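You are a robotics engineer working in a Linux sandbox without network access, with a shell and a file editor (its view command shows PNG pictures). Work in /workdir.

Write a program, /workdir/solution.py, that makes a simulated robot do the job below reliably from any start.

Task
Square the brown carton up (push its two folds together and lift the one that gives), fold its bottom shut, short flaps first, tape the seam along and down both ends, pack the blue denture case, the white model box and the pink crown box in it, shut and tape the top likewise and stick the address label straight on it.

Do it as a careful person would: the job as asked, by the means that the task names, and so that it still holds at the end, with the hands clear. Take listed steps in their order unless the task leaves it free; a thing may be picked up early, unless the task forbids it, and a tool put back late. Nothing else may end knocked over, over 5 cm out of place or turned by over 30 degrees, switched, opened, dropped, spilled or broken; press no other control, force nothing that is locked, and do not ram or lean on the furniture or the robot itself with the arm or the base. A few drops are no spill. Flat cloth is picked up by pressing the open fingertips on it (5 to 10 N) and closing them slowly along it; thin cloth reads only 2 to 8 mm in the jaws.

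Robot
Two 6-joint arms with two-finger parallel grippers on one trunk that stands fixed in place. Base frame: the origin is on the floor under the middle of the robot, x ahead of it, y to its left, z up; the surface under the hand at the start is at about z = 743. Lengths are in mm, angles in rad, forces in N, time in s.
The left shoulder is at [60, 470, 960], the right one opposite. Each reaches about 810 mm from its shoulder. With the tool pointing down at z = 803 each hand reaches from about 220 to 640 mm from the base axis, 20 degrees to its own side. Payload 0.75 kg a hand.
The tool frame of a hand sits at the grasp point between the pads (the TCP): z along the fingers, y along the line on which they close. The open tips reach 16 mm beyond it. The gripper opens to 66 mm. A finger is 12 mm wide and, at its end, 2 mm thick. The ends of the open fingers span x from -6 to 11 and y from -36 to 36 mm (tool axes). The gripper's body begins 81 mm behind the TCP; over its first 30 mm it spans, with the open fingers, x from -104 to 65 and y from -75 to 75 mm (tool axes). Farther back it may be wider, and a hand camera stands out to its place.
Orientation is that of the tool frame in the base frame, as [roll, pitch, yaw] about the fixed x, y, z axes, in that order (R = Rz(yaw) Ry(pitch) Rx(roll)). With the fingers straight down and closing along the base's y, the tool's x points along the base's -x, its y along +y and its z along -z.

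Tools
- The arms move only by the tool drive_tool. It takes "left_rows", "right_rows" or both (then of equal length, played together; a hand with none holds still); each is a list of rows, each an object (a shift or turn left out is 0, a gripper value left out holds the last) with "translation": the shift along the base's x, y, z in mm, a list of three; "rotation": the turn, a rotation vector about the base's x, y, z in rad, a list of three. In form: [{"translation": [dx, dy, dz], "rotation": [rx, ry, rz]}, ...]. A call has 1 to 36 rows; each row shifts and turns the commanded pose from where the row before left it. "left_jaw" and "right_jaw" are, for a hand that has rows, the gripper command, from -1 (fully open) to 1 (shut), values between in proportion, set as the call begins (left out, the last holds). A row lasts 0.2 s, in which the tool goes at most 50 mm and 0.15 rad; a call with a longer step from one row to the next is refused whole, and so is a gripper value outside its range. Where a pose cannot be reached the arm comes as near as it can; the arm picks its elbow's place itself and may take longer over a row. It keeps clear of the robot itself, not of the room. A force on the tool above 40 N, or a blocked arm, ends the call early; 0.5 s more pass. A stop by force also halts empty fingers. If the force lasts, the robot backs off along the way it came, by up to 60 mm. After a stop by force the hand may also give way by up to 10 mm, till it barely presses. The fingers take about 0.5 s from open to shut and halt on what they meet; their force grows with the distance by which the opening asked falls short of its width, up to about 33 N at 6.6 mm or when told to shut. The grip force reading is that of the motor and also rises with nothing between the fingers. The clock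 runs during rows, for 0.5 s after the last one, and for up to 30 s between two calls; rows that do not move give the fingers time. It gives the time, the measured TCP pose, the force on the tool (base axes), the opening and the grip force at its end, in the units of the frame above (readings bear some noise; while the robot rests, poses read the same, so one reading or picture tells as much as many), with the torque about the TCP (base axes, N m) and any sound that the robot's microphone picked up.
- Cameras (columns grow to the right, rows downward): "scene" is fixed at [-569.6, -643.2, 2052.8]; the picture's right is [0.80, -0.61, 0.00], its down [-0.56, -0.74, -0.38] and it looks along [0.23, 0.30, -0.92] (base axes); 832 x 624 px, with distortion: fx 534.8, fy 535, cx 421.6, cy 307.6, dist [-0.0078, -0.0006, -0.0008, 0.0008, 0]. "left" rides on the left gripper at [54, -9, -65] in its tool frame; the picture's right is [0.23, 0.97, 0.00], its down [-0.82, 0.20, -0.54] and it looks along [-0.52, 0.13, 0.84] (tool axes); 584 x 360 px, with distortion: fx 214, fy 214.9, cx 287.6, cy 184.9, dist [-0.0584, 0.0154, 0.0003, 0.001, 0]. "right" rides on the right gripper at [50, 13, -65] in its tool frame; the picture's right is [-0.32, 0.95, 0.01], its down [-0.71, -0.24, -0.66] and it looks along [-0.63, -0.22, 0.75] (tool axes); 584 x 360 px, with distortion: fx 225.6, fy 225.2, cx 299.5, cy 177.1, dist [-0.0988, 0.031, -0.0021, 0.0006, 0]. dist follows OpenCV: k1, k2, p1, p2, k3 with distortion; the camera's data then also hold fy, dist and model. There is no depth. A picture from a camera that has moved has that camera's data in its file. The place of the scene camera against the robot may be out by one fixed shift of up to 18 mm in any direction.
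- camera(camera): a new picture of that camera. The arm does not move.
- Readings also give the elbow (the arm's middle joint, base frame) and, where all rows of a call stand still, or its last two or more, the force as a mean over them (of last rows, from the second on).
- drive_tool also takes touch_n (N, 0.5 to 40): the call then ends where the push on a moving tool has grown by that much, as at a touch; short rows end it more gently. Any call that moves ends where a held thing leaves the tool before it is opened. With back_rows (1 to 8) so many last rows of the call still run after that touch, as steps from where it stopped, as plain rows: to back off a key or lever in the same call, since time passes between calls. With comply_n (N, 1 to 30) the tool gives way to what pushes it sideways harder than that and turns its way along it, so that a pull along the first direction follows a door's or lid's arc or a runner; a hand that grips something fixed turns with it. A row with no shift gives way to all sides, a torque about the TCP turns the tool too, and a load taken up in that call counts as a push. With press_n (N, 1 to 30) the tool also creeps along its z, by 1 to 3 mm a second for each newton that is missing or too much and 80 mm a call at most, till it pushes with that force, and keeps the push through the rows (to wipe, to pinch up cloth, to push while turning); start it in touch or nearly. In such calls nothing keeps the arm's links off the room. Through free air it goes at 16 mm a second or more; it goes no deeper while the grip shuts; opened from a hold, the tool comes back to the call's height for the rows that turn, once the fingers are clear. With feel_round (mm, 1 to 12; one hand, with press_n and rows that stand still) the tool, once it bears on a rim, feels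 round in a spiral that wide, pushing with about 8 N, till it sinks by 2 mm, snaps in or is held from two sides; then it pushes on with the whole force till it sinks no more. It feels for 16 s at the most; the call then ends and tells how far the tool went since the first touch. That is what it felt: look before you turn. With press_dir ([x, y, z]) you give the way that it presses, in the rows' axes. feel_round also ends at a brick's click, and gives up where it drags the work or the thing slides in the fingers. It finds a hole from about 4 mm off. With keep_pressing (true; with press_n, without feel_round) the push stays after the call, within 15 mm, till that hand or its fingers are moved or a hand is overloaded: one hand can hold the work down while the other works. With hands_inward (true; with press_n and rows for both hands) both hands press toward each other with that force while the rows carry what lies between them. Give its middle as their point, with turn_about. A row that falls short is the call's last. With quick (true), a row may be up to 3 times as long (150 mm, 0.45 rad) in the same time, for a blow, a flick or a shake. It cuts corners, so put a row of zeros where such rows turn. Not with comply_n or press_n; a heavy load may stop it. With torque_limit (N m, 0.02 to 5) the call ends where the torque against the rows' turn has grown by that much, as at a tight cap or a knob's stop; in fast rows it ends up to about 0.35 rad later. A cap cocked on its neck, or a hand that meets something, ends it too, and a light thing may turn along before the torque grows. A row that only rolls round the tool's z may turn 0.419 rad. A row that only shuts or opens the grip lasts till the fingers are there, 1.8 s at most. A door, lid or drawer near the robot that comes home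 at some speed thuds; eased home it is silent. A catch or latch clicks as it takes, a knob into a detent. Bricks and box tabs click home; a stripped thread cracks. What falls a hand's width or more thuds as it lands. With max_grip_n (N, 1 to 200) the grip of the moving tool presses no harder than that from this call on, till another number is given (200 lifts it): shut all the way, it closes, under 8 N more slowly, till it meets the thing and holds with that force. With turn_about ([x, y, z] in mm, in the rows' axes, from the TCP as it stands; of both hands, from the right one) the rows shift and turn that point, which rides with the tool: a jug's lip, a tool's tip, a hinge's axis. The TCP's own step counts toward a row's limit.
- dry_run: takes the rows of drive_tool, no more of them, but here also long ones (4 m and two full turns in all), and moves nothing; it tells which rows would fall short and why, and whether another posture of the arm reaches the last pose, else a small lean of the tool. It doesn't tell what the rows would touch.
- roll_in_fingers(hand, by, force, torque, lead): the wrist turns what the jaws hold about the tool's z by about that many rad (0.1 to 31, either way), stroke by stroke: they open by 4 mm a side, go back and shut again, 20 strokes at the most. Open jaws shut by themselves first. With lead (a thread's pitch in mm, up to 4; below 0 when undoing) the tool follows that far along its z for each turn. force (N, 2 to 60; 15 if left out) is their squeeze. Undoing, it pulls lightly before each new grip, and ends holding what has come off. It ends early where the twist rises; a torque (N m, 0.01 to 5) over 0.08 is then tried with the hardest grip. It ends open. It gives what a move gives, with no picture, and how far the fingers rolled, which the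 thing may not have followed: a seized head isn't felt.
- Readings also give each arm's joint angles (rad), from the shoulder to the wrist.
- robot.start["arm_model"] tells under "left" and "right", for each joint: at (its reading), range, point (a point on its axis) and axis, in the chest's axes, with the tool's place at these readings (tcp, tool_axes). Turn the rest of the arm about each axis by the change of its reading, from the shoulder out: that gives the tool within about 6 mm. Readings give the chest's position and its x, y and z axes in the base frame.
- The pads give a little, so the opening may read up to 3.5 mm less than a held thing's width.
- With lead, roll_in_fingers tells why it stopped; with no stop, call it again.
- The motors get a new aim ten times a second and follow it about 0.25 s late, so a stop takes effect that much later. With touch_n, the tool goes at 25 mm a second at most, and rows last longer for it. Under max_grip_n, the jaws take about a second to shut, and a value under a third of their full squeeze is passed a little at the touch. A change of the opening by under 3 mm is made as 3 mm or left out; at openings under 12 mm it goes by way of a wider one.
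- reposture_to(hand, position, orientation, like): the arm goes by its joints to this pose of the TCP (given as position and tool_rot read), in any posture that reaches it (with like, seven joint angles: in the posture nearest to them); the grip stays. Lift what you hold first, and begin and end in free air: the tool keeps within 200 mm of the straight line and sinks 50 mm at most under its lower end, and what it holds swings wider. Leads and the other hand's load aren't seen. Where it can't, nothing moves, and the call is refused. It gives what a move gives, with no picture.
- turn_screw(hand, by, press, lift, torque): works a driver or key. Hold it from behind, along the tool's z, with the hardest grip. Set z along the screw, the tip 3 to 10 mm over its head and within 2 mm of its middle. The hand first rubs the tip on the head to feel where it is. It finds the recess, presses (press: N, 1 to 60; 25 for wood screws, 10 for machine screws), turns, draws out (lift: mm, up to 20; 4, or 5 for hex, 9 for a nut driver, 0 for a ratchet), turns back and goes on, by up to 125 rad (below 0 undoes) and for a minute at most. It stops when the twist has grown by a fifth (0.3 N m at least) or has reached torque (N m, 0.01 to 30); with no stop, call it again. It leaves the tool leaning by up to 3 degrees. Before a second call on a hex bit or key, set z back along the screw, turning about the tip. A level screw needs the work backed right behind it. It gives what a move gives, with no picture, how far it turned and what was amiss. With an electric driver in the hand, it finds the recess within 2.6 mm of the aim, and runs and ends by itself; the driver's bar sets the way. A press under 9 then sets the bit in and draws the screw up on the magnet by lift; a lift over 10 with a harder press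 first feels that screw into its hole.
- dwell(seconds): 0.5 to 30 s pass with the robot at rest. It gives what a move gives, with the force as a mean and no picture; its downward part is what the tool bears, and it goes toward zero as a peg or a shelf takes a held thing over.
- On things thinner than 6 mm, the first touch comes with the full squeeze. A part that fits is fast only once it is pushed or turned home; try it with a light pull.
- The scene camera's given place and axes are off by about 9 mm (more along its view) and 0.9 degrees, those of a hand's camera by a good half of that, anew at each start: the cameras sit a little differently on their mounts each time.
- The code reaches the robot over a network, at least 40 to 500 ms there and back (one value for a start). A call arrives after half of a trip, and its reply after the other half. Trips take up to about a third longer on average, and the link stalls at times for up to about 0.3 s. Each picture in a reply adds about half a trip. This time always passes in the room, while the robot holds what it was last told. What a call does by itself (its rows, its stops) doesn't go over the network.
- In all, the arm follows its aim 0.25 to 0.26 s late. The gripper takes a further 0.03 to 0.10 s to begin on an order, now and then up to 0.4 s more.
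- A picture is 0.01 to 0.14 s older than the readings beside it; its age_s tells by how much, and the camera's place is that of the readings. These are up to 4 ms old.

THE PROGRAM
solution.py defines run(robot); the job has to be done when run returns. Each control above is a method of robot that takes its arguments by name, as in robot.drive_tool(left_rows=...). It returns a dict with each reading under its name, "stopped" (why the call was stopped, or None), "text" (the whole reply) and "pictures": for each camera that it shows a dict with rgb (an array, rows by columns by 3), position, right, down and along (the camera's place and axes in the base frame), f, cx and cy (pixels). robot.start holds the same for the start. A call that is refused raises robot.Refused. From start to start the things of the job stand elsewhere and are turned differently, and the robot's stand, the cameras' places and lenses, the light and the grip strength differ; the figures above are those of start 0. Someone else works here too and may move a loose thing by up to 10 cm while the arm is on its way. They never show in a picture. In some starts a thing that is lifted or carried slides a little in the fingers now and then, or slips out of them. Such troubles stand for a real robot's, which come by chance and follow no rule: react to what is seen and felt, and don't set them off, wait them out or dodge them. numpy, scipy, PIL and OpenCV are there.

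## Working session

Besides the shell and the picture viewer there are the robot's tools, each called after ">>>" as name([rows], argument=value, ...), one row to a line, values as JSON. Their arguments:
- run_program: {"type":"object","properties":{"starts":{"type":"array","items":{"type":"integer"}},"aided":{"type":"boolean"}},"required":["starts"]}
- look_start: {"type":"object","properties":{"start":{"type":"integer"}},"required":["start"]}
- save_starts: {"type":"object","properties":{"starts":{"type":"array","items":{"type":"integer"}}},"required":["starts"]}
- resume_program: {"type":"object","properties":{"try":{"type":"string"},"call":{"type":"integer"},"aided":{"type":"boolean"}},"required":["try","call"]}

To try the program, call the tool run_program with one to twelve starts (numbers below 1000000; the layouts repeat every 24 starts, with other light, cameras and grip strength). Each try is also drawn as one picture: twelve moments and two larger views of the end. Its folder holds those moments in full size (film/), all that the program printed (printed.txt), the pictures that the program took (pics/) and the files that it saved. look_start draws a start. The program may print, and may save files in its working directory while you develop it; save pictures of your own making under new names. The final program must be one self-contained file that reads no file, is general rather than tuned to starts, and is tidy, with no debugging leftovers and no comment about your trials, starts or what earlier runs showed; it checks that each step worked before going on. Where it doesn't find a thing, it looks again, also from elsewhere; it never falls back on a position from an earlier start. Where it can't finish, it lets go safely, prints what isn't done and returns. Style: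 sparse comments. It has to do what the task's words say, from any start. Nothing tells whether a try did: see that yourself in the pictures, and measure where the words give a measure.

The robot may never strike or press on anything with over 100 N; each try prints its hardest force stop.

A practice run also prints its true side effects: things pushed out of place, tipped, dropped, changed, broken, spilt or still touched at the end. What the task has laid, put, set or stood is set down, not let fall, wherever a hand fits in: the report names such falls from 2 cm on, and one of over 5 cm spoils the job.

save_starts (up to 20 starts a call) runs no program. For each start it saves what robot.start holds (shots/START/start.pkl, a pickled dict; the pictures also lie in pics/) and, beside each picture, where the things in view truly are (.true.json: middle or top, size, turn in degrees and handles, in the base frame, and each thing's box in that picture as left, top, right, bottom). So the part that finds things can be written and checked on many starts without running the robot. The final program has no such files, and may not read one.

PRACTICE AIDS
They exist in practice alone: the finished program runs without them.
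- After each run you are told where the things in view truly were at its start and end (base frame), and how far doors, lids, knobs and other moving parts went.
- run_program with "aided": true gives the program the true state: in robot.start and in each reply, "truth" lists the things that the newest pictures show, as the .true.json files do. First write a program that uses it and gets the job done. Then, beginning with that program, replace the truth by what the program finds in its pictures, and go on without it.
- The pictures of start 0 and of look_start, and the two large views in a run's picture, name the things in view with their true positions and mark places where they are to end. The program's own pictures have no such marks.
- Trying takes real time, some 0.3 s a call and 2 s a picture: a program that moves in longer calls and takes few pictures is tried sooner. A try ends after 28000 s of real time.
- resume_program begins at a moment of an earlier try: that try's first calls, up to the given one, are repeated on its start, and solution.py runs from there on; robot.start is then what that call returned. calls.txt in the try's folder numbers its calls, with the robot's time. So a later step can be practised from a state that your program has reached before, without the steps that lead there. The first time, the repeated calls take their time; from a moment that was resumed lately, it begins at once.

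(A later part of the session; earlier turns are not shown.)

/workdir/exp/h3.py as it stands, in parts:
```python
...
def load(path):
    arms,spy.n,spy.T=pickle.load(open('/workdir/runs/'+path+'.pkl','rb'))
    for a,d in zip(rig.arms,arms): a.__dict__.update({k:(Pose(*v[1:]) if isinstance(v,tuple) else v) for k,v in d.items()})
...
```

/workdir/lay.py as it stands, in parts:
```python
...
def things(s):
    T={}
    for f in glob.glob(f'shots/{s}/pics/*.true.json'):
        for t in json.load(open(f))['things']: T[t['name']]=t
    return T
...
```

```bash
cd /workdir && cat an2.py; cat exp/e9.py exp/e10.py exp/e15.py
```

```text
import sys; sys.path.insert(0,'src')
from base0 import *
import scipy.sparse as sp, scipy.sparse.linalg as spl
from scipy.sparse.csgraph import connected_components
def K(p): return np.array([[p['f'],0,p['cx']],[0,p['fy'],p['cy']],[0,0,1]])
def camR(p):
    R=np.column_stack([p['right'],p['down'],p['along']]); u,_,v=np.linalg.svd(R); return u@v
def tracks(pics):
    sift=cv2.SIFT_create(contrastThreshold=0.012,enable_precise_upscale=True)
    masks={}
    for h in('left','right'):
        st=np.array([p[2]['rgb'].max(2) for p in pics if p[0]==h]); masks[h]=cv2.erode((np.percentile(st,75,axis=0)>95).astype(np.uint8),np.ones((11,11)))
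    F=[]
    for h,q,p,_ in pics:
        k,d=sift.detectAndCompute(cv2.cvtColor(p['rgb'],cv2.COLOR_RGB2GRAY),masks.get(h))
        d=np.sqrt(d/d.sum(1,keepdims=True))
        uv=cv2.undistortPointsIter(np.float64([x.pt for x in k])[:,None],K(p),p['dist'],None,None,(3,30,1e-8))[:,0]
        r=np.c_[uv,np.ones(len(uv))]; r/=np.linalg.norm(r,axis=1,keepdims=True)
        F.append((uv,d,r@camR(p).T))
    off=np.cumsum([0]+[len(f[0]) for f in F]);E=[]
    for i in range(len(F)):
        for j in range(i):
            b=unit(pics[i][2]['position']-pics[j][2]['position'])
            n=np.cross(F[i][2],b); n/=np.linalg.norm(n,axis=1,keepdims=True)
            S=F[i][1]@F[j][1].T*(abs(n@F[j][2].T)<0.12)
            a=S.argmax(1); s=np.sort(S,1)[:,-2:]; dd=np.sqrt(np.maximum(2-2*s,0))
            ok=(dd[:,1]<0.75*dd[:,0])&(S.argmax(0)[a]==np.arange(len(a)))&(dd[:,1]<0.5)
            I=np.nonzero(ok)[0];J=a[ok]
            if len(I)<15: continue
            _,m=cv2.findEssentialMat(F[i][0][I],F[j][0][J],np.eye(3),cv2.RANSAC,0.999,1/220)
            m=m.ravel()>0
            if m.sum()>=14: E.append(np.c_[I[m]+off[i],J[m]+off[j]])
    E=np.vstack(E);n=off[-1]
    _,lab=connected_components(sp.coo_matrix((np.ones(len(E)),E.T),(n,n)),directed=False)
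    cam=np.repeat(np.arange(len(F)),np.diff(off));uv=np.vstack([f[0] for f in F]);ray=np.vstack([f[2] for f in F])
    C=np.array([p[2]['position'] for p in pics]);X=[];obs=[]
    for l in np.nonzero(np.bincount(lab)>=3)[0]:
        I=np.nonzero(lab==l)[0]
        if len(set(cam[I]))<0.8*len(I): continue
        M=np.eye(3)-ray[I][:,:,None]*ray[I][:,None]
        x=np.linalg.solve(M.sum(0),np.einsum('nij,nj->i',M,C[cam[I]]))
        d=x-C[cam[I]]; dn=np.linalg.norm(d,axis=1)
        if ((d*ray[I]).sum(1)/dn).min()<np.cos(0.12) or dn.min()>1200 or dn.min()<80: continue
        obs+=[(cam[i],len(X),*uv[i]) for i in I];X.append(x)
    return np.array(X),np.array(obs)
def skew(v):
    z=np.zeros(len(v));return np.stack([z,-v[:,2],v[:,1],v[:,2],z,-v[:,0],-v[:,1],v[:,0],z],1).reshape(-1,3,3)
def ba(posefn,x,sig,X,obs,it=20):
    ci=obs[:,0].astype(int);pi=obs[:,1].astype(int);X=X.copy();X0=X.copy();x=x.copy();n=len(obs)
    for k in range(it):
        C,R=posefn(x);Dp=np.zeros((len(C),6,len(x)))
        for j in range(len(x)):
            x2=x.copy();x2[j]+=sig[j]*1e-3;C2,R2=posefn(x2)
            Dp[:,:3,j]=(C2-C)*1e3;Dp[:,3:,j]=Rot.from_matrix(R2@R.transpose(0,2,1)).as_rotvec()*1e3
        d=X[pi]-C[ci];c=np.einsum('nij,ni->nj',R[ci],d);u=c[:,:2]/c[:,2:];r=(u-obs[:,2:])*220
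        e=np.linalg.norm(r,axis=1);sc=max(0.5,10*0.6**k);w=1/np.sqrt(1+(e/sc)**2)/sc
        P=np.zeros((n,2,3));P[:,0,0]=P[:,1,1]=1;P[:,:,2]=-u;P=P*(220*w/c[:,2])[:,None,None]@R[ci].transpose(0,2,1)
        Jc=np.concatenate([-P,P@skew(d)],2)
        Jc=sp.bsr_matrix((Jc,ci,np.arange(n+1)),shape=(2*n,6*len(C))).tocsr()
        Jp=sp.bsr_matrix((P,pi,np.arange(n+1)),shape=(2*n,3*len(X))).tocsr()
        V=np.zeros((len(X),3,3));np.add.at(V,pi,P.transpose(0,2,1)@P);V=np.linalg.inv(V+np.eye(3)*1e-4)
        V=sp.bsr_matrix((V,np.arange(len(X)),np.arange(len(X)+1))).tocsr()
        rw=(r*w[:,None]).ravel();W=Jc.T@Jp;Dp=Dp.reshape(-1,len(x))
        H=Dp.T@(Jc.T@Jc-W@V@W.T).toarray()@Dp+np.eye(len(x));g=Dp.T@(Jc.T@rw-W@(V@(Jp.T@rw)))+x/sig
        dx=-np.linalg.solve(H,g);x+=dx*sig;X-=(V@(Jp.T@rw+W.T@(Dp@dx))).reshape(-1,3)
    return x,X,e,np.sqrt(np.diag(np.linalg.inv(H)))*sig
if __name__=='__main__':
  for s in (3,0,9):
    pics=pickle.load(open(f'runs/006_start{s}/log.pkl','rb'))[1]
    X,obs=tracks(pics);print(len(X),len(obs),np.bincount(obs[:,0].astype(int)))
    C0=np.array([p[2]['position'] for p in pics]);R0=np.array([camR(p[2]) for p in pics])
    def free(x):
        x=x.reshape(-1,6);return C0+x[:,:3],Rot.from_rotvec(x[:,3:]).as_matrix()@R0
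    x,X2,e,sd=ba(free,np.zeros(6*len(pics)),np.tile([8,8,8,.06,.06,.06],len(pics)),X,obs)
    print('median',np.median(e),(e<1).mean())
    pickle.dump((X2,obs,e,x,sd),open(f'v/ba{s}.pkl','wb'))
    x=x.reshape(-1,6)
    for sl in (slice(1,23),slice(23,45)): print(x[sl,:3].mean(0),x[sl,:3].std(0),np.degrees(x[sl,3:].mean(0)),np.degrees(x[sl,3:].std(0)))
def run(robot):
    setup(robot); pop()
    fold=lambda th,sh,t=20,d=0:QR(sh+100+(140+d)*cosd(th),3+(140+d)*sind(th),t)
    for th,sh,tl,F in ((20,0,20,5),(35,15,20,4),(50,40,25,3),(65,75,33,3),(85,120,47,2.5)):
        d=C.R@unit([200+140*cosd(th),0,140*sind(th)])*F
        rig.move({R:fold(th,sh),L:QL(-100+sh,max(2.5,10*sind(tl)-2),tl)},step=10,pushes={L:d*[1,1,0],R:-d}); st(th)
    push=lambda th,N,T:C.R@(vec(-cosd(th),0,-sind(th))*N+vec(-sind(th),0,cosd(th))*T)
    rig.play({},pushes={R:push(88,10,2)},hold=3);st()
    rig.move({L:QL(-115+sh,12,47)},step=5,pushes={L:0*UP});st('off')
    rig.move({L:[QL(-150+sh,150,50),QL(-330+sh,200,50)]});st('off')
    snap(rig,'left');save('a')
    for th,N in ((100,9),(115,7),(135,4)):
        rig.move({R:fold(th,sh)},step=10,pushes={R:push(th,N,2.5)});st(th)
    save('b')
    for th,N,T in ((150,2,3),(168,1,3),(150,2,2),(120,3,1.5),(105,3,1),(90,3,0)):
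        rig.move({R:fold(th,sh)},step=10,pushes={R:push(th,N,T)});st(th)
    rig.move({R:R.goal.ahead(-20)},step=5,pushes=free());st()
    rig.move({R:R.goal.ahead(-40)});st()
    spy.dwell(seconds=20);rig.play({},hold=1,pushes=free());st()
    save('c')
def run(robot):
    setup(robot); load('015_start3/c')
    lookat(L,vec(330,150,1000),(430,-100,800))
    B=boxpose(); print(B.p,B.R.round(2).tolist())
    roll(B,-90,(420,-70),vec(0,-38,0),unit([0,-1,-1]),12,-115.5,(1,1),4)
    lookat(L,vec(370,130,1060),(420,-70,850)); st(); save('a')
    if spy.T['brown carton']['tilt']<80: return
    S=stand(); print(S.p,deg(S.yaw))
    def fl(side,psi,r=45,t=25,off=0):
        p=vec(side*(100-r*sind(psi)+(4+off)*cosd(psi)),0,r*cosd(psi)+(4+off)*sind(psi)+1.5)
        return S@tip_at(p,(AL if side<0 else AR)(t),vec(3,0,12)).shifted(5*vec(side*cosd(psi),0,sind(psi)))
    for arm,side in((R,1),(L,-1)):
        rig.swing({arm:arm.plan([fl(side,0,110,35,25),fl(side,0,45,35,25),fl(side,135,45,15)])[1][0]},gaps={arm:20})
        rig.move({arm:fl(side,0,45,35,15)})
        for top in ((90,112,135) if side>0 else (150,)):
            rig.move({arm:[fl(side,p,45,35-p/7) for p in np.linspace(20,top,7)]},step=12); st(top); print(arm.force.round())
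            rig.move({arm:[fl(side,p,45,35-p/7,3) for p in np.linspace(top,10,5)]},step=15); st('rel')
        rig.move({arm:fl(side,0,130,35,40)})
    lookat(L,vec(370,130,1060),(420,-70,850)); st(); save('b')
def run(robot):
    setup(robot); load('024_start3/a')
    S=stand(); sk=ang()-90
    rig.swing({a:a.plan([fl(S,s,0,60,30),fl(S,s,0),fl(S,s,45),fl(S,s,90),fl(S,s,135)])[1][0] for a,s in((L,-1),(R,1))},gaps={L:62,R:62})
    rig.move(both(lambda s:fl(S,s,0,48,10,skew=sk)))
    rig.move(both(lambda s:fl(S,s,0,skew=sk)),step=5)
    P=lambda psi,F:both(lambda s:-S.R@vec(s*cosd(psi),0,sind(psi))*F)
    now=0
    for top in (20,45,80,105,135):
        for mid in (now+5,top):
            rig.move(both(lambda s:[fl(S,s,p) for p in np.linspace(now,mid,int(mid-now)//15+2)[1:]]),step=8,pushes=P(mid,3)); now=mid
        sf(top)
        if top<45: continue
        rig.move(both(lambda s:[fl(S,s,p,48,3) for p in np.linspace(top,top/3,5)]),step=12,pushes=free()); sf('rel')
        now=spy.T['brown carton left bottom flap']['now']
        rig.move(both(lambda s:[fl(S,s,p) for p in np.linspace(top/3,now,3)]),step=12)
    rig.move(both(lambda s:[fl(S,s,60,48,20),fl(S,s,40,100,60)]))
    lookat(L,vec(370,110,1060),(420,-70,880)); sf(''); save('a')
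```

```bash
cd /workdir && for d in runs/006_* runs/03[0-4]_* runs/05[6-9]_* runs/06*; do echo $d $(stat -c '%w %y' $d/solution.py 2>/dev/null | cut -c12-19) $(ls -tr --time-style=full-iso -l $d/pics | awk 'NR==2{print substr($7,1,8)} END{print substr($7,1,8), NR}') $(stat -c %y $d/film.png | cut -c12-19) $(tail -1 $d/calls.txt); done; ls runs/061_start3
```

```text
runs/006_start0 18:46:43 00:00:00 00:00:00 97 00:00:00 224 284.5 s drive_tool
runs/006_start3 18:46:43 00:00:00 00:00:00 97 00:00:00 224 268.7 s drive_tool
runs/006_start9 18:46:47 00:00:00 00:00:00 97 00:00:00 224 261.4 s drive_tool
runs/030_start3 20:19:21 00:00:00 00:00:00 19 00:00:00 18 22.2 s drive_tool
runs/031_start3 20:34:17 00:00:00 00:00:00 25 00:00:00 34 43.4 s camera
runs/032_start3 20:40:07 00:00:00 00:00:00 23 00:00:00 34 44.0 s camera
runs/033_start3 20:44:46 00:00:00 00:00:00 3 00:00:00 32 45.8 s camera
runs/034_start3 20:58:25 00:00:00 00:00:00 9 00:00:00 49 75.8 s camera
runs/056_start3 22:29:25 00:00:00 00:00:00 31 00:00:00 179 289.1 s camera
runs/057_start3 22:31:09 00:00:00 00:00:00 13 00:00:00 172 282.1 s camera
runs/058_start3 22:34:14 00:00:00 00:00:00 13 00:00:00 183 307.9 s camera
runs/059_start3 22:37:27 00:00:00 00:00:00 19 00:00:00 220 351.2 s camera
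runs/060_start3 22:39:24 00:00:00 00:00:00 5 00:00:00 224 356.2 s camera
runs/061_start3 22:40:43 00:00:00 00:00:00 21 00:00:00 252 384.4 s camera
a.pkl
b.pkl
calls.txt
film
film.png
pics
printed.txt
solution.py
```

```bash
cd /workdir && for r in 026 037 038; do echo == $r; cut -c1-150 runs/${r}_start3/printed.txt | head -22; done; cut -c1-150 runs/015_start3/printed.txt; cut -c1-150 runs/024_start3/printed.txt | head -12
```

```text
== 026
57 20 [-13.   2.] [ 7. -3.] [ 4. -6. -6.] C=[353, -86, 862] y-67 t90 lb=16 lw=88 rb=14
59 45 [-5. -3.] [ 5. -1.] [ 6. -6. -1.] C=[352, -82, 858] y-67 t90 kt=1 lb=43 lw=87 rb=31
60 rel [ 7. -3.] [-0.  2.] [-2. -0. -2.] C=[348, -82, 858] y-67 t90 ft=1 lb=19 lw=87 rb=12
63 80 [-11.   3.] [4. 5.] [ 5. -3.  3.] C=[348, -78, 858] y-67 t90 fb=-1 kt=2 lb=72 lw=86 rb=64
64 rel [2. 3.] [-1.  3.] [-0.  0. -1.] C=[346, -79, 858] y-66 t90 fb=-1 ft=1 kt=1 lb=35 lw=86 rb=31
67 105 [-0.  9.] [-0.  6.] [ 4. -2.  2.] C=[345, -81, 858] y-66 t90 fb=-1 ft=1 kt=1 lb=90 lw=87 rb=98
68 rel [2. 2.] [0. 3.] [-0. -0. -2.] C=[344, -80, 858] y-66 t90 fb=-1 ft=1 lb=46 lw=86 rb=49
71 135 [5. 6.] [-3. 15.] [ 6.  5. 14.] C=[347, -83, 858] y-66 t90 fb=-1 kb=-1 kt=2 lb=103 lw=87 rb=116
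72 rel [ 8. -3.] [-0.  2.] [ 0. -0. -2.] C=[346, -86, 858] y-66 t90 fb=-1 kb=-1 kt=1 lb=53 lw=86 rb=60
77  [-0. -0.] [-1. -2.] [ 1. -0. -2.] C=[346, -86, 858] y-66 t90 fb=-1 kb=-1 kt=1 lb=53 lw=86 rb=60
saved a at call 77
== 037
[420.  -64.5 903.5] -69.3453956238801
56 touch [-1.  1.  0.] [ 1.  1. -3.] C=[350, -80, 858] y-69 t90 lw=84
60 short [-2.  3.  1.] [5. 3. 2.] C=[353, -83, 858] y-69 t90 ft=1 lb=86 lw=89 rb=86
62 pinch [-1.  1.  0.] [-2. -1.  3.] C=[350, -82, 858] y-69 t90 lb=87 lw=89 rb=86
63 25 [-1. -1. -1.] [-1. -0.  3.] C=[352, -82, 858] y-70 t90 kb=17 kt=1 lb=88 lw=89 rb=88
64 50 [ 1. -8. -2.] [4. 3. 4.] C=[361, -76, 858] y-75 t90 kb=41 kt=1 lb=89 lw=91 rb=91
66 by [-1. -2.  2.] [3. 2. 4.] C=[360, -76, 858] y-75 t90 kb=47 kt=1 lb=87 lw=91 rb=90
67 30 [-1. -3.  1.] [5. 3. 4.] C=[362, -77, 858] y-75 t90 fb=15 kb=48 kt=1 lb=87 lw=91 rb=90
68 60 [  4. -13.   9.] [6. 4. 4.] C=[363, -77, 858] y-75 t90 fb=25 kb=48 kt=1 lb=87 lw=91 rb=90
69 90 [  9. -34.  11.] [7. 4. 4.] C=[364, -77, 858] y-76 t90 fb=27 ft=-1 kb=48 kt=1 lb=88 lw=91 rb=90
71 out [  9. -25.  10.] [1. 0. 2.] C=[373, -74, 857] y-81 t90 fb=24 ft=-7 kb=22 lb=83 lw=89 rb=82
73 40 [ 10. -38.  10.] [ 3.  9. 15.] C=[360, -78, 857] y-83 t90 fb=23 ft=5 kb=30 lb=83 lw=89 rb=83
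74 65 [ 10. -31.  10.] [2. 2. 6.] C=[367, -77, 858] y-84 t90 fb=21 ft=-1 kb=65 kt=3 lb=87 lw=88 rb=88
75 90 [ 10. -31.  10.] [3. 5. 8.] C=[367, -77, 858] y-84 t90 fb=21 ft=-1 kb=85 kt=2 lb=89 lw=88 rb=89
saved a at call 75
[438.5 -70.5 903.5] -84.0938588862295
76 off [-1.  1.  1.] [-0. -1. -1.] C=[388, -48, 858] y-127 t90 fb=9 kb=38 kt=1 lb=83 lw=88 rb=87
saved b at call 78
== 038
[420.  -64.5 903.5] -69.3453956238801
59 touch [ 0.  0. -1.] [1. 0. 1.] C=[349, -81, 858] y-69 t90 lb=1 lw=84
63 short [-0.  3.  4.] [6. 2. 3.] C=[357, -93, 858] y-69 t90 lb=80 lw=90 rb=86
65 pinch [-1.  5.  3.] [-3. -3.  3.] C=[351, -93, 858] y-67 t90 lb=82 lw=87 rb=90
66 35 [1. 0. 2.] [-1. -1.  3.] C=[354, -92, 858] y-69 t90 kb=28 kt=1 lb=83 lw=88 rb=90
68 by [0. 1. 3.] [2. 1. 9.] C=[359, -87, 857] y-70 t88 ft=-5 kb=42 kt=1 lb=83 lw=87 rb=91
70 (25, np.float64(4.8)) [0. 4. 7.] [10.  4.  7.] C=[366, -82, 858] y-76 t89 fb=18 ft=-2 kb=44 kt=1 lb=84 lw=88 rb=90
73 (50, np.float64(7.4)) [0. 6. 3.] [8. 3. 7.] C=[366, -79, 859] y-78 t90 fb=42 ft=-2 kb=48 kt=1 lb=86 lw=89 rb=89
74 (72, np.float64(7.4)) [0. 5. 1.] [4. 1. 7.] C=[362, -79, 859] y-77 t90 fb=70 ft=1 kb=48 kt=1 lb=88 lw=89 rb=89
75 90 [ 1. -2. -1.] [2. 0. 7.] C=[361, -81, 858] y-75 t89 fb=90 ft=3 kb=47 kt=1 lb=89 lw=89 rb=89
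77 out [ 0.  2. -2.] [ 1. -0.  2.] C=[363, -77, 858] y-77 t90 fb=90 kb=20 kt=2 lb=89 lw=89 rb=89
   #80 stopped in row 2 (right hand): the force on the tool passed its limit at 42 N (the readings are from after the stop) (hand on the other arm); t
80 (35, np.float64(9.0)) [ -1. -15.  -3.] [ 1.  1. -1.] C=[346, -81, 856] y-77 t89 fb=90 ft=12 kb=20 lb=90 lw=89 rb=90
   #81 stopped in row 11 (right hand): the force on the tool passed its limit at 40 N (the readings are from after the stop) (hand on the other arm); 
81 (55, np.float64(9.0)) [ -2. -23.  -5.] [-0. -0.  1.] C=[338, -83, 854] y-77 t89 fb=90 ft=18 kb=20 kt=-2 lb=90 lw=89 rb=90
   #82 stopped in row 11 (right hand): the force on the tool passed its limit at 40 N (the readings are from after the stop) (hand on the other arm); 
82 (75, np.float64(9.0)) [ -2. -25.  -5.] [0. 0. 0.] C=[337, -83, 854] y-77 t88 fb=90 ft=19 kb=20 kt=-1 lb=90 lw=89 rb=90
   #83 stopped in row 11 (right hand): the force on the tool passed its limit at 40 N (the readings are from after the stop) (hand on the other arm); 
83 90 [ -2. -26.  -5.] [-0.  0.  0.] C=[337, -83, 854] y-77 t88 fb=90 ft=19 kb=20 kt=-1 lb=90 lw=89 rb=90
saved a at call 83
[407.  -67.5 901.5] -76.9843572348941
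84 off [  3. -26.  14.] [-1.  0. 23.] C=[346, -84, 857] y-77 t90 fb=49 ft=7 kb=20 lb=87 lw=89 rb=86
10 lift [-104.   -3.    3.] [244.  -1.  26.] [18.  1. -4.] C=[381, -30, 744] y-71 t0 lw=9
11 20 [-104.   -3.    3.] [240.  -2.  48.] [ 6. -0. -4.] C=[380, -30, 748] y-71 t2 lw=12
12 35 [-97.  -0.   3.] [243.  -1.  80.] [ 6.  1. -3.] C=[385, -35, 759] y-71 t9 lw=9
   #13 stopped in row 3 (left hand): the force on the tool passed its limit at 40 N (the readings are from after the stop); the commanded pose is now 
13 50 [-77.   4.   4.] [257.   2. 109.] [1. 4. 0.] C=[394, -51, 769] y-72 t15 lw=7
14 65 [-21.   1.  14.] [232.   2. 137.] [ 2.  0. -3.] C=[411, -108, 750] y-71 t4 lw=76
15 85 [25.  3. 17.] [231.   2. 149.] [ 2.  1. -4.] C=[426, -150, 753] y-71 t4 lw=95
16  [25.  3. 17.] [227.  -2. 145.] [ 1.  5. 11.] C=[427, -150, 752] y-71 t5 lw=98
17 off [11.  2. 21.] [226.  -2. 145.] [ 1.  4. 11.] C=[426, -150, 743] y-71 t0 lw=93
18 off [-204.    3.  210.] [226.  -2. 145.] [ 0.  3. 11.] C=[426, -150, 743] y-71 t0 lw=93
saved a at call 19
20 100 [-205.    2.  210.] [197.  -2. 141.] [ 2. -8.  2.] lw=105
21 115 [-205.    2.  210.] [168.   1. 132.] [ 3. -7.  3.] lw=116
22 135 [-205.    2.  210.] [129.   3. 107.] [ 3. -7.  2.] lw=134
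saved b at call 22
23 150 [-205.    2.  210.] [110.  17. 107.] [ 10. -11.  25.] lw=135
   #24 stopped in row 4 (right hand): the force on the tool passed its limit at 40 N (the readings are from after the stop); the commanded pose is now
24 168 [-205.    3.  210.] [100.  25. 108.] [-1.  1.  1.] lw=135
25 150 [-205.    3.  210.] [111.  14.  96.] [ 2.  4. 15.] lw=135
26 120 [-205.    2.  210.] [156.   1. 130.] [-0.  7. -2.] lw=105
27 105 [-205.    3.  210.] [187.  -1. 144.] [-1.  7. -2.] lw=91
28 90 [-205.    2.  210.] [224.   0. 149.] [-1.  7. -2.] lw=89
29  [-205.    2.  210.] [230.   3. 171.] [-0.  0. -4.] lw=89
30  [-205.    2.  210.] [244.   3. 209.] [-0.  0. -4.] lw=89
32  [-205.    2.  210.] [244.   3. 210.] [-0.  1. -3.] lw=89
saved c at call 32
[431.  -99.5 815. ] [[0.29, 0.0, 0.96], [-0.96, 0.0, 0.29], [0.0, -1.0, 0.0]]
41 clamp [-25.  26. 115.] [185.  21. 109.] [ 6.  2. -6.] C=[429, -97, 743] y-73 t0 lw=89
qerr [-0. -0. -0. -0.  1. -0.] [-0.  0.  1.  0.  0. -0.]
42 r [-30.  31. 160.] [179.  32. 156.] [ 5. -0. -5.] C=[407, -93, 793] y-70 t15 lw=86
43 r [-45.  54. 180.] [164.  55. 176.] [ 4. -9.  2.] C=[362, -90, 863] y-69 t59 lw=84
44 r [-56.  58. 140.] [154.  59. 135.] [  5. -11.   2.] C=[349, -84, 877] y-69 t89 lw=83
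45 down [-56.  60. 120.] [154.  60. 118.] [ 6. -5.  4.] C=[350, -85, 860] y-69 t90 lw=84
47 free [-81.  62. 269.] [180.  59. 264.] [-0.  1. -4.] C=[351, -84, 858] y-69 t90 lw=84
50  [-155.   37.  304.] [180.  59. 265.] [-1.  2. -4.] C=[351, -84, 858] y-69 t90 lw=84
saved a at call 50
[420.  -64.5 903.5] -69.3453956238801
54 90 [-155.   37.  304.] [ 97.  27. 170.] [ 4. -8.  1.] C=[339, -34, 858] y-64 t90 lw=84
```

```bash
cd /workdir && cat exp/e21.py | head -30; ls runs/039_start3/pics/*.png; tail -25 runs/039_start3/solution.py; python3 - <<'E'
from lay import things
import numpy as np
for n in ('brown carton','red tape gun','brown carton back wall','brown carton left wall','brown carton back top flap','brown carton left top flap'):
    print(n,{tuple(things(s)[n]['size']) for s in range(40) if n in things(s)})
H={}
for s in range(24):
    T=things(s); z=min(t['foot_top_z'][0] for n,t in T.items() if n in('pink crown box','white model box','blue denture case'))
    for n,t in T.items():
        if 'foot_top_z' in t and 'carton ' not in n or 'leaflet' in n: H.setdefault(n,[]).append((t['foot_top_z'][1]-z,t['centre'][0],t['centre'][1]))
for n,v in H.items():
    v=np.array(v)
    if v[:,0].max()>35: print(n,v.min(0),v.max(0))
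E
```

```text
def run(robot):
    setup(robot); load('029_start3/b')
    S=stand(); print(S.p,deg(S.yaw)); k=1
    rig.move({R:R.goal.shifted(UP*60)})
    A=lambda psi,off=0,up=0:both(lambda e:sp(S,e,k*e,psi,off=off,x=5).shifted(UP*up))
    rig.swing({a:a.plan([A(10,25,70)[a],A(10)[a],A(90)[a]])[1][0] for a in (L,R)},gaps={L:14,R:14})
    rig.move(A(10,20)); rig.settle(L,R); sf('by')
    for psi in (20,35,50,70,90):
        n=lambda e:S.R@vec(0,-k*e*cosd(psi),-sind(psi))*2
        rig.move(A(psi),step=6,pushes=both(n)); sf(psi)
    S=stand(); print(S.p,deg(S.yaw)); save('a')
    rig.move(A(90,0,90),pushes=free(),gaps={L:66,R:66},step=15,hold=5); sf('off'); snap(rig,'left'); save('b')
runs/039_start3/pics/000_left.png
runs/039_start3/pics/000_right.png
runs/039_start3/pics/000_scene.png
runs/039_start3/pics/006_left.png
runs/039_start3/pics/010_left.png
runs/039_start3/pics/013_left.png
runs/039_start3/pics/017_left.png
        rig.move(F(psi),step=6,spin=.08,pushes=n(psi,3))
    sf('short')
    rig.move({R:P(0)},step=8,gaps={R:20,L:12},pushes={R:-UP*3}); rig.jaws({R:0}); sf('pinch')
    rig.move({R:P(35)},spin=.07); sf(35)
    rig.move({L:[L.goal.shifted(UP*90),N(0,20,50)],R:P(50)},gaps={L:14},pushes={L:0*UP}); S=stand(); rig.move({L:N(0,15)}); sf('by')
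    f=3.5
    for psi in (25,50,72):
        f=shove(L,N(psi),S.R@vec(0,cosd(psi),-sind(psi)),f); sf((psi,round(f,1)))
    rig.move({L:N(90)},step=7,pushes={L:-UP*9}); sf(90)
    rig.jaws({R:16},hold=2); rig.move({R:[P(50,70),K(20,20,60)]},pushes={R:0*UP}); sf('out'); S=stand()
    rig.move({R:K(20,15)}); f=3.5
    for psi in (35,55,75):
        f=shove(R,K(psi),S.R@vec(0,-cosd(psi),-sind(psi)),f); sf((psi,round(f,1)))
    rig.move({R:K(90)},step=7,pushes={R:-UP*9}); sf(90)
def run(robot):
    setup(robot)
    D=axes((0,0,-1),(0,1,0)); c=vec(400,-150,950); out=[]
    rig.swing({R:R.plan([Pose(c,D)])[1][0]})
    p=vec(400,40,990); z=unit(c+UP*90-p); rig.swing({L:L.plan([Pose(p,axes(z,np.cross(UP,z))@ry(rad(38)))])[1][0]})
    for k,gap in ((0,66),(90,66),(90,0),(-90,20)):
        rig.swing({R:R.plan([Pose(c,rz(rad(k))@D)])[1][0]},gaps={R:gap})
        o=spy.camera(camera='left')['pictures']['left']
        cam=L.pose@L.raw.inv()@Pose(o['position'],np.column_stack([o['right'],o['down'],o['along']])); cam=R.pose.inv()@cam
        out.append((o,cam.p,cam.R,gap))
    pickle.dump(out,open('h.pkl','wb'))
brown carton {(200.0, 91.0, 4.0)}
red tape gun {(307.0, 125.0, 58.0)}Traceback (most recent call last):
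  File "<stdin>", line 4, in <module>
KeyError: 'size'
```

```bash
cd /workdir && cat > /tmp/a.py <<'E'
import pickle,cv2,numpy as np
out=pickle.load(open('runs/039_start3/h.pkl','rb')); o,p,R,g=out[0]; print(p)
k=3.6
def plane(y):
    X,Z=np.meshgrid(np.arange(-150,100,1/k),np.arange(-230,30,1/k)); P=np.stack([X,0*X+y,Z],-1).reshape(-1,3)
    uv=cv2.projectPoints((P-p)@R,np.zeros(3),np.zeros(3),np.array([[o['f'],0,o['cx']],[0,o['fy'],o['cy']],[0,0,1]]),np.array(o['dist']))[0].reshape(*X.shape,2).astype('f')
    im=cv2.remap((255*(o['rgb'][...,::-1]/255)**.6).astype('u1'),uv,None,cv2.INTER_CUBIC)
    for x in range(-140,100,20):
        for z in range(-220,30,20): cv2.circle(im,(int((x+150)*k),int((z+230)*k)),1,(0,255,255))
        cv2.putText(im,str(x),(int((x+150)*k)-12,12),0,.4,(0,0,255))
    for z in range(-220,30,20): cv2.putText(im,str(z),(0,int((z+230)*k)+4),0,.4,(0,0,255))
    return im
cv2.imwrite('v/a.png',np.hstack([plane(0),plane(21)]))
from lay import things
H={}
for s in range(24):
    T=things(s); z=min(t['foot_top_z'][0] for n,t in T.items() if n in('pink crown box','white model box','blue denture case'))
    for n,t in T.items():
        if 'foot_top_z' in t and 'carton ' not in n or 'leaflet' in n: H.setdefault(n,[]).append((t['foot_top_z'][1]-z,t['centre'][0],t['centre'][1]))
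for n,v in H.items():
    v=np.array(v)
    if v[:,0].max()>35: print(n,v.min(0),v.max(0))
E
PYTHONPATH=. python3 /tmp/a.py
```

```text
Traceback (most recent call last):
  File "/tmp/a.py", line 1, in <module>
    import pickle,cv2,numpy as np
ModuleNotFoundError: No module named 'cv2'
```

View /workdir/v/a.png

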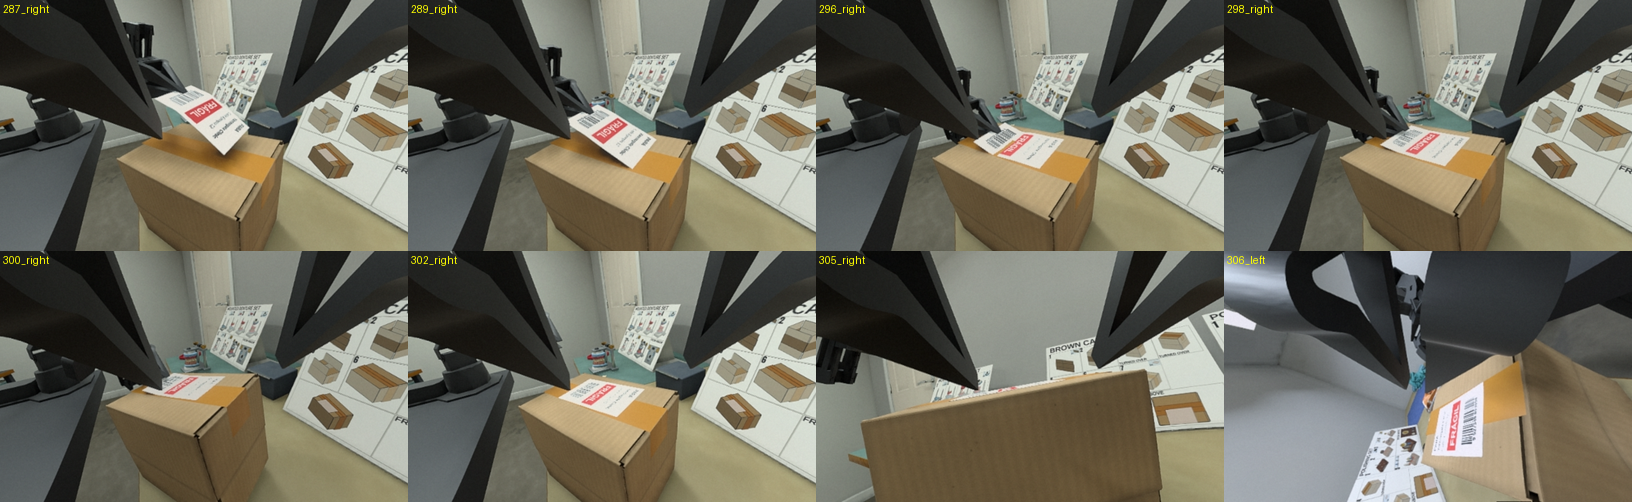

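```bash
cd /workdir && sed -i 's/np.hstack(\[plane(0),plane(21)\])/plane(15)/; s/k=3.6/k=3/' /tmp/a.py && python3 - < /tmp/a.py
```

```text
[ 24.40359131 272.62285305 -18.71600979]
blue denture case [ 36. 284. -43.] [ 42. 553. 315.]
white model box [ 43. 245. -47.] [ 50. 588. 317.]
address label [ 75. 513. -44.] [ 76. 696. 301.]
red tape gun [  58.  354. -565.] [  58.  528. -302.]
brass thumb nut [120. 414. 362.] [134. 630. 673.]
articulator top plate [119. 388. 538.] [133. 546. 621.]
blue upper cast [113. 367. 507.] [126. 524. 619.]
pink upper denture [ 76. 362. 594.] [ 85. 518. 618.]
cracked brown lower denture [ 57. 362. 594.] [ 62. 406. 618.]
articulator frame [121. 422. 592.] [121. 422. 592.]
label feeder [ 75. 538. -28.] [ 75. 713. 250.]
carton leaflet [ 266.  754. -383.] [ 266.  754. -383.]
```

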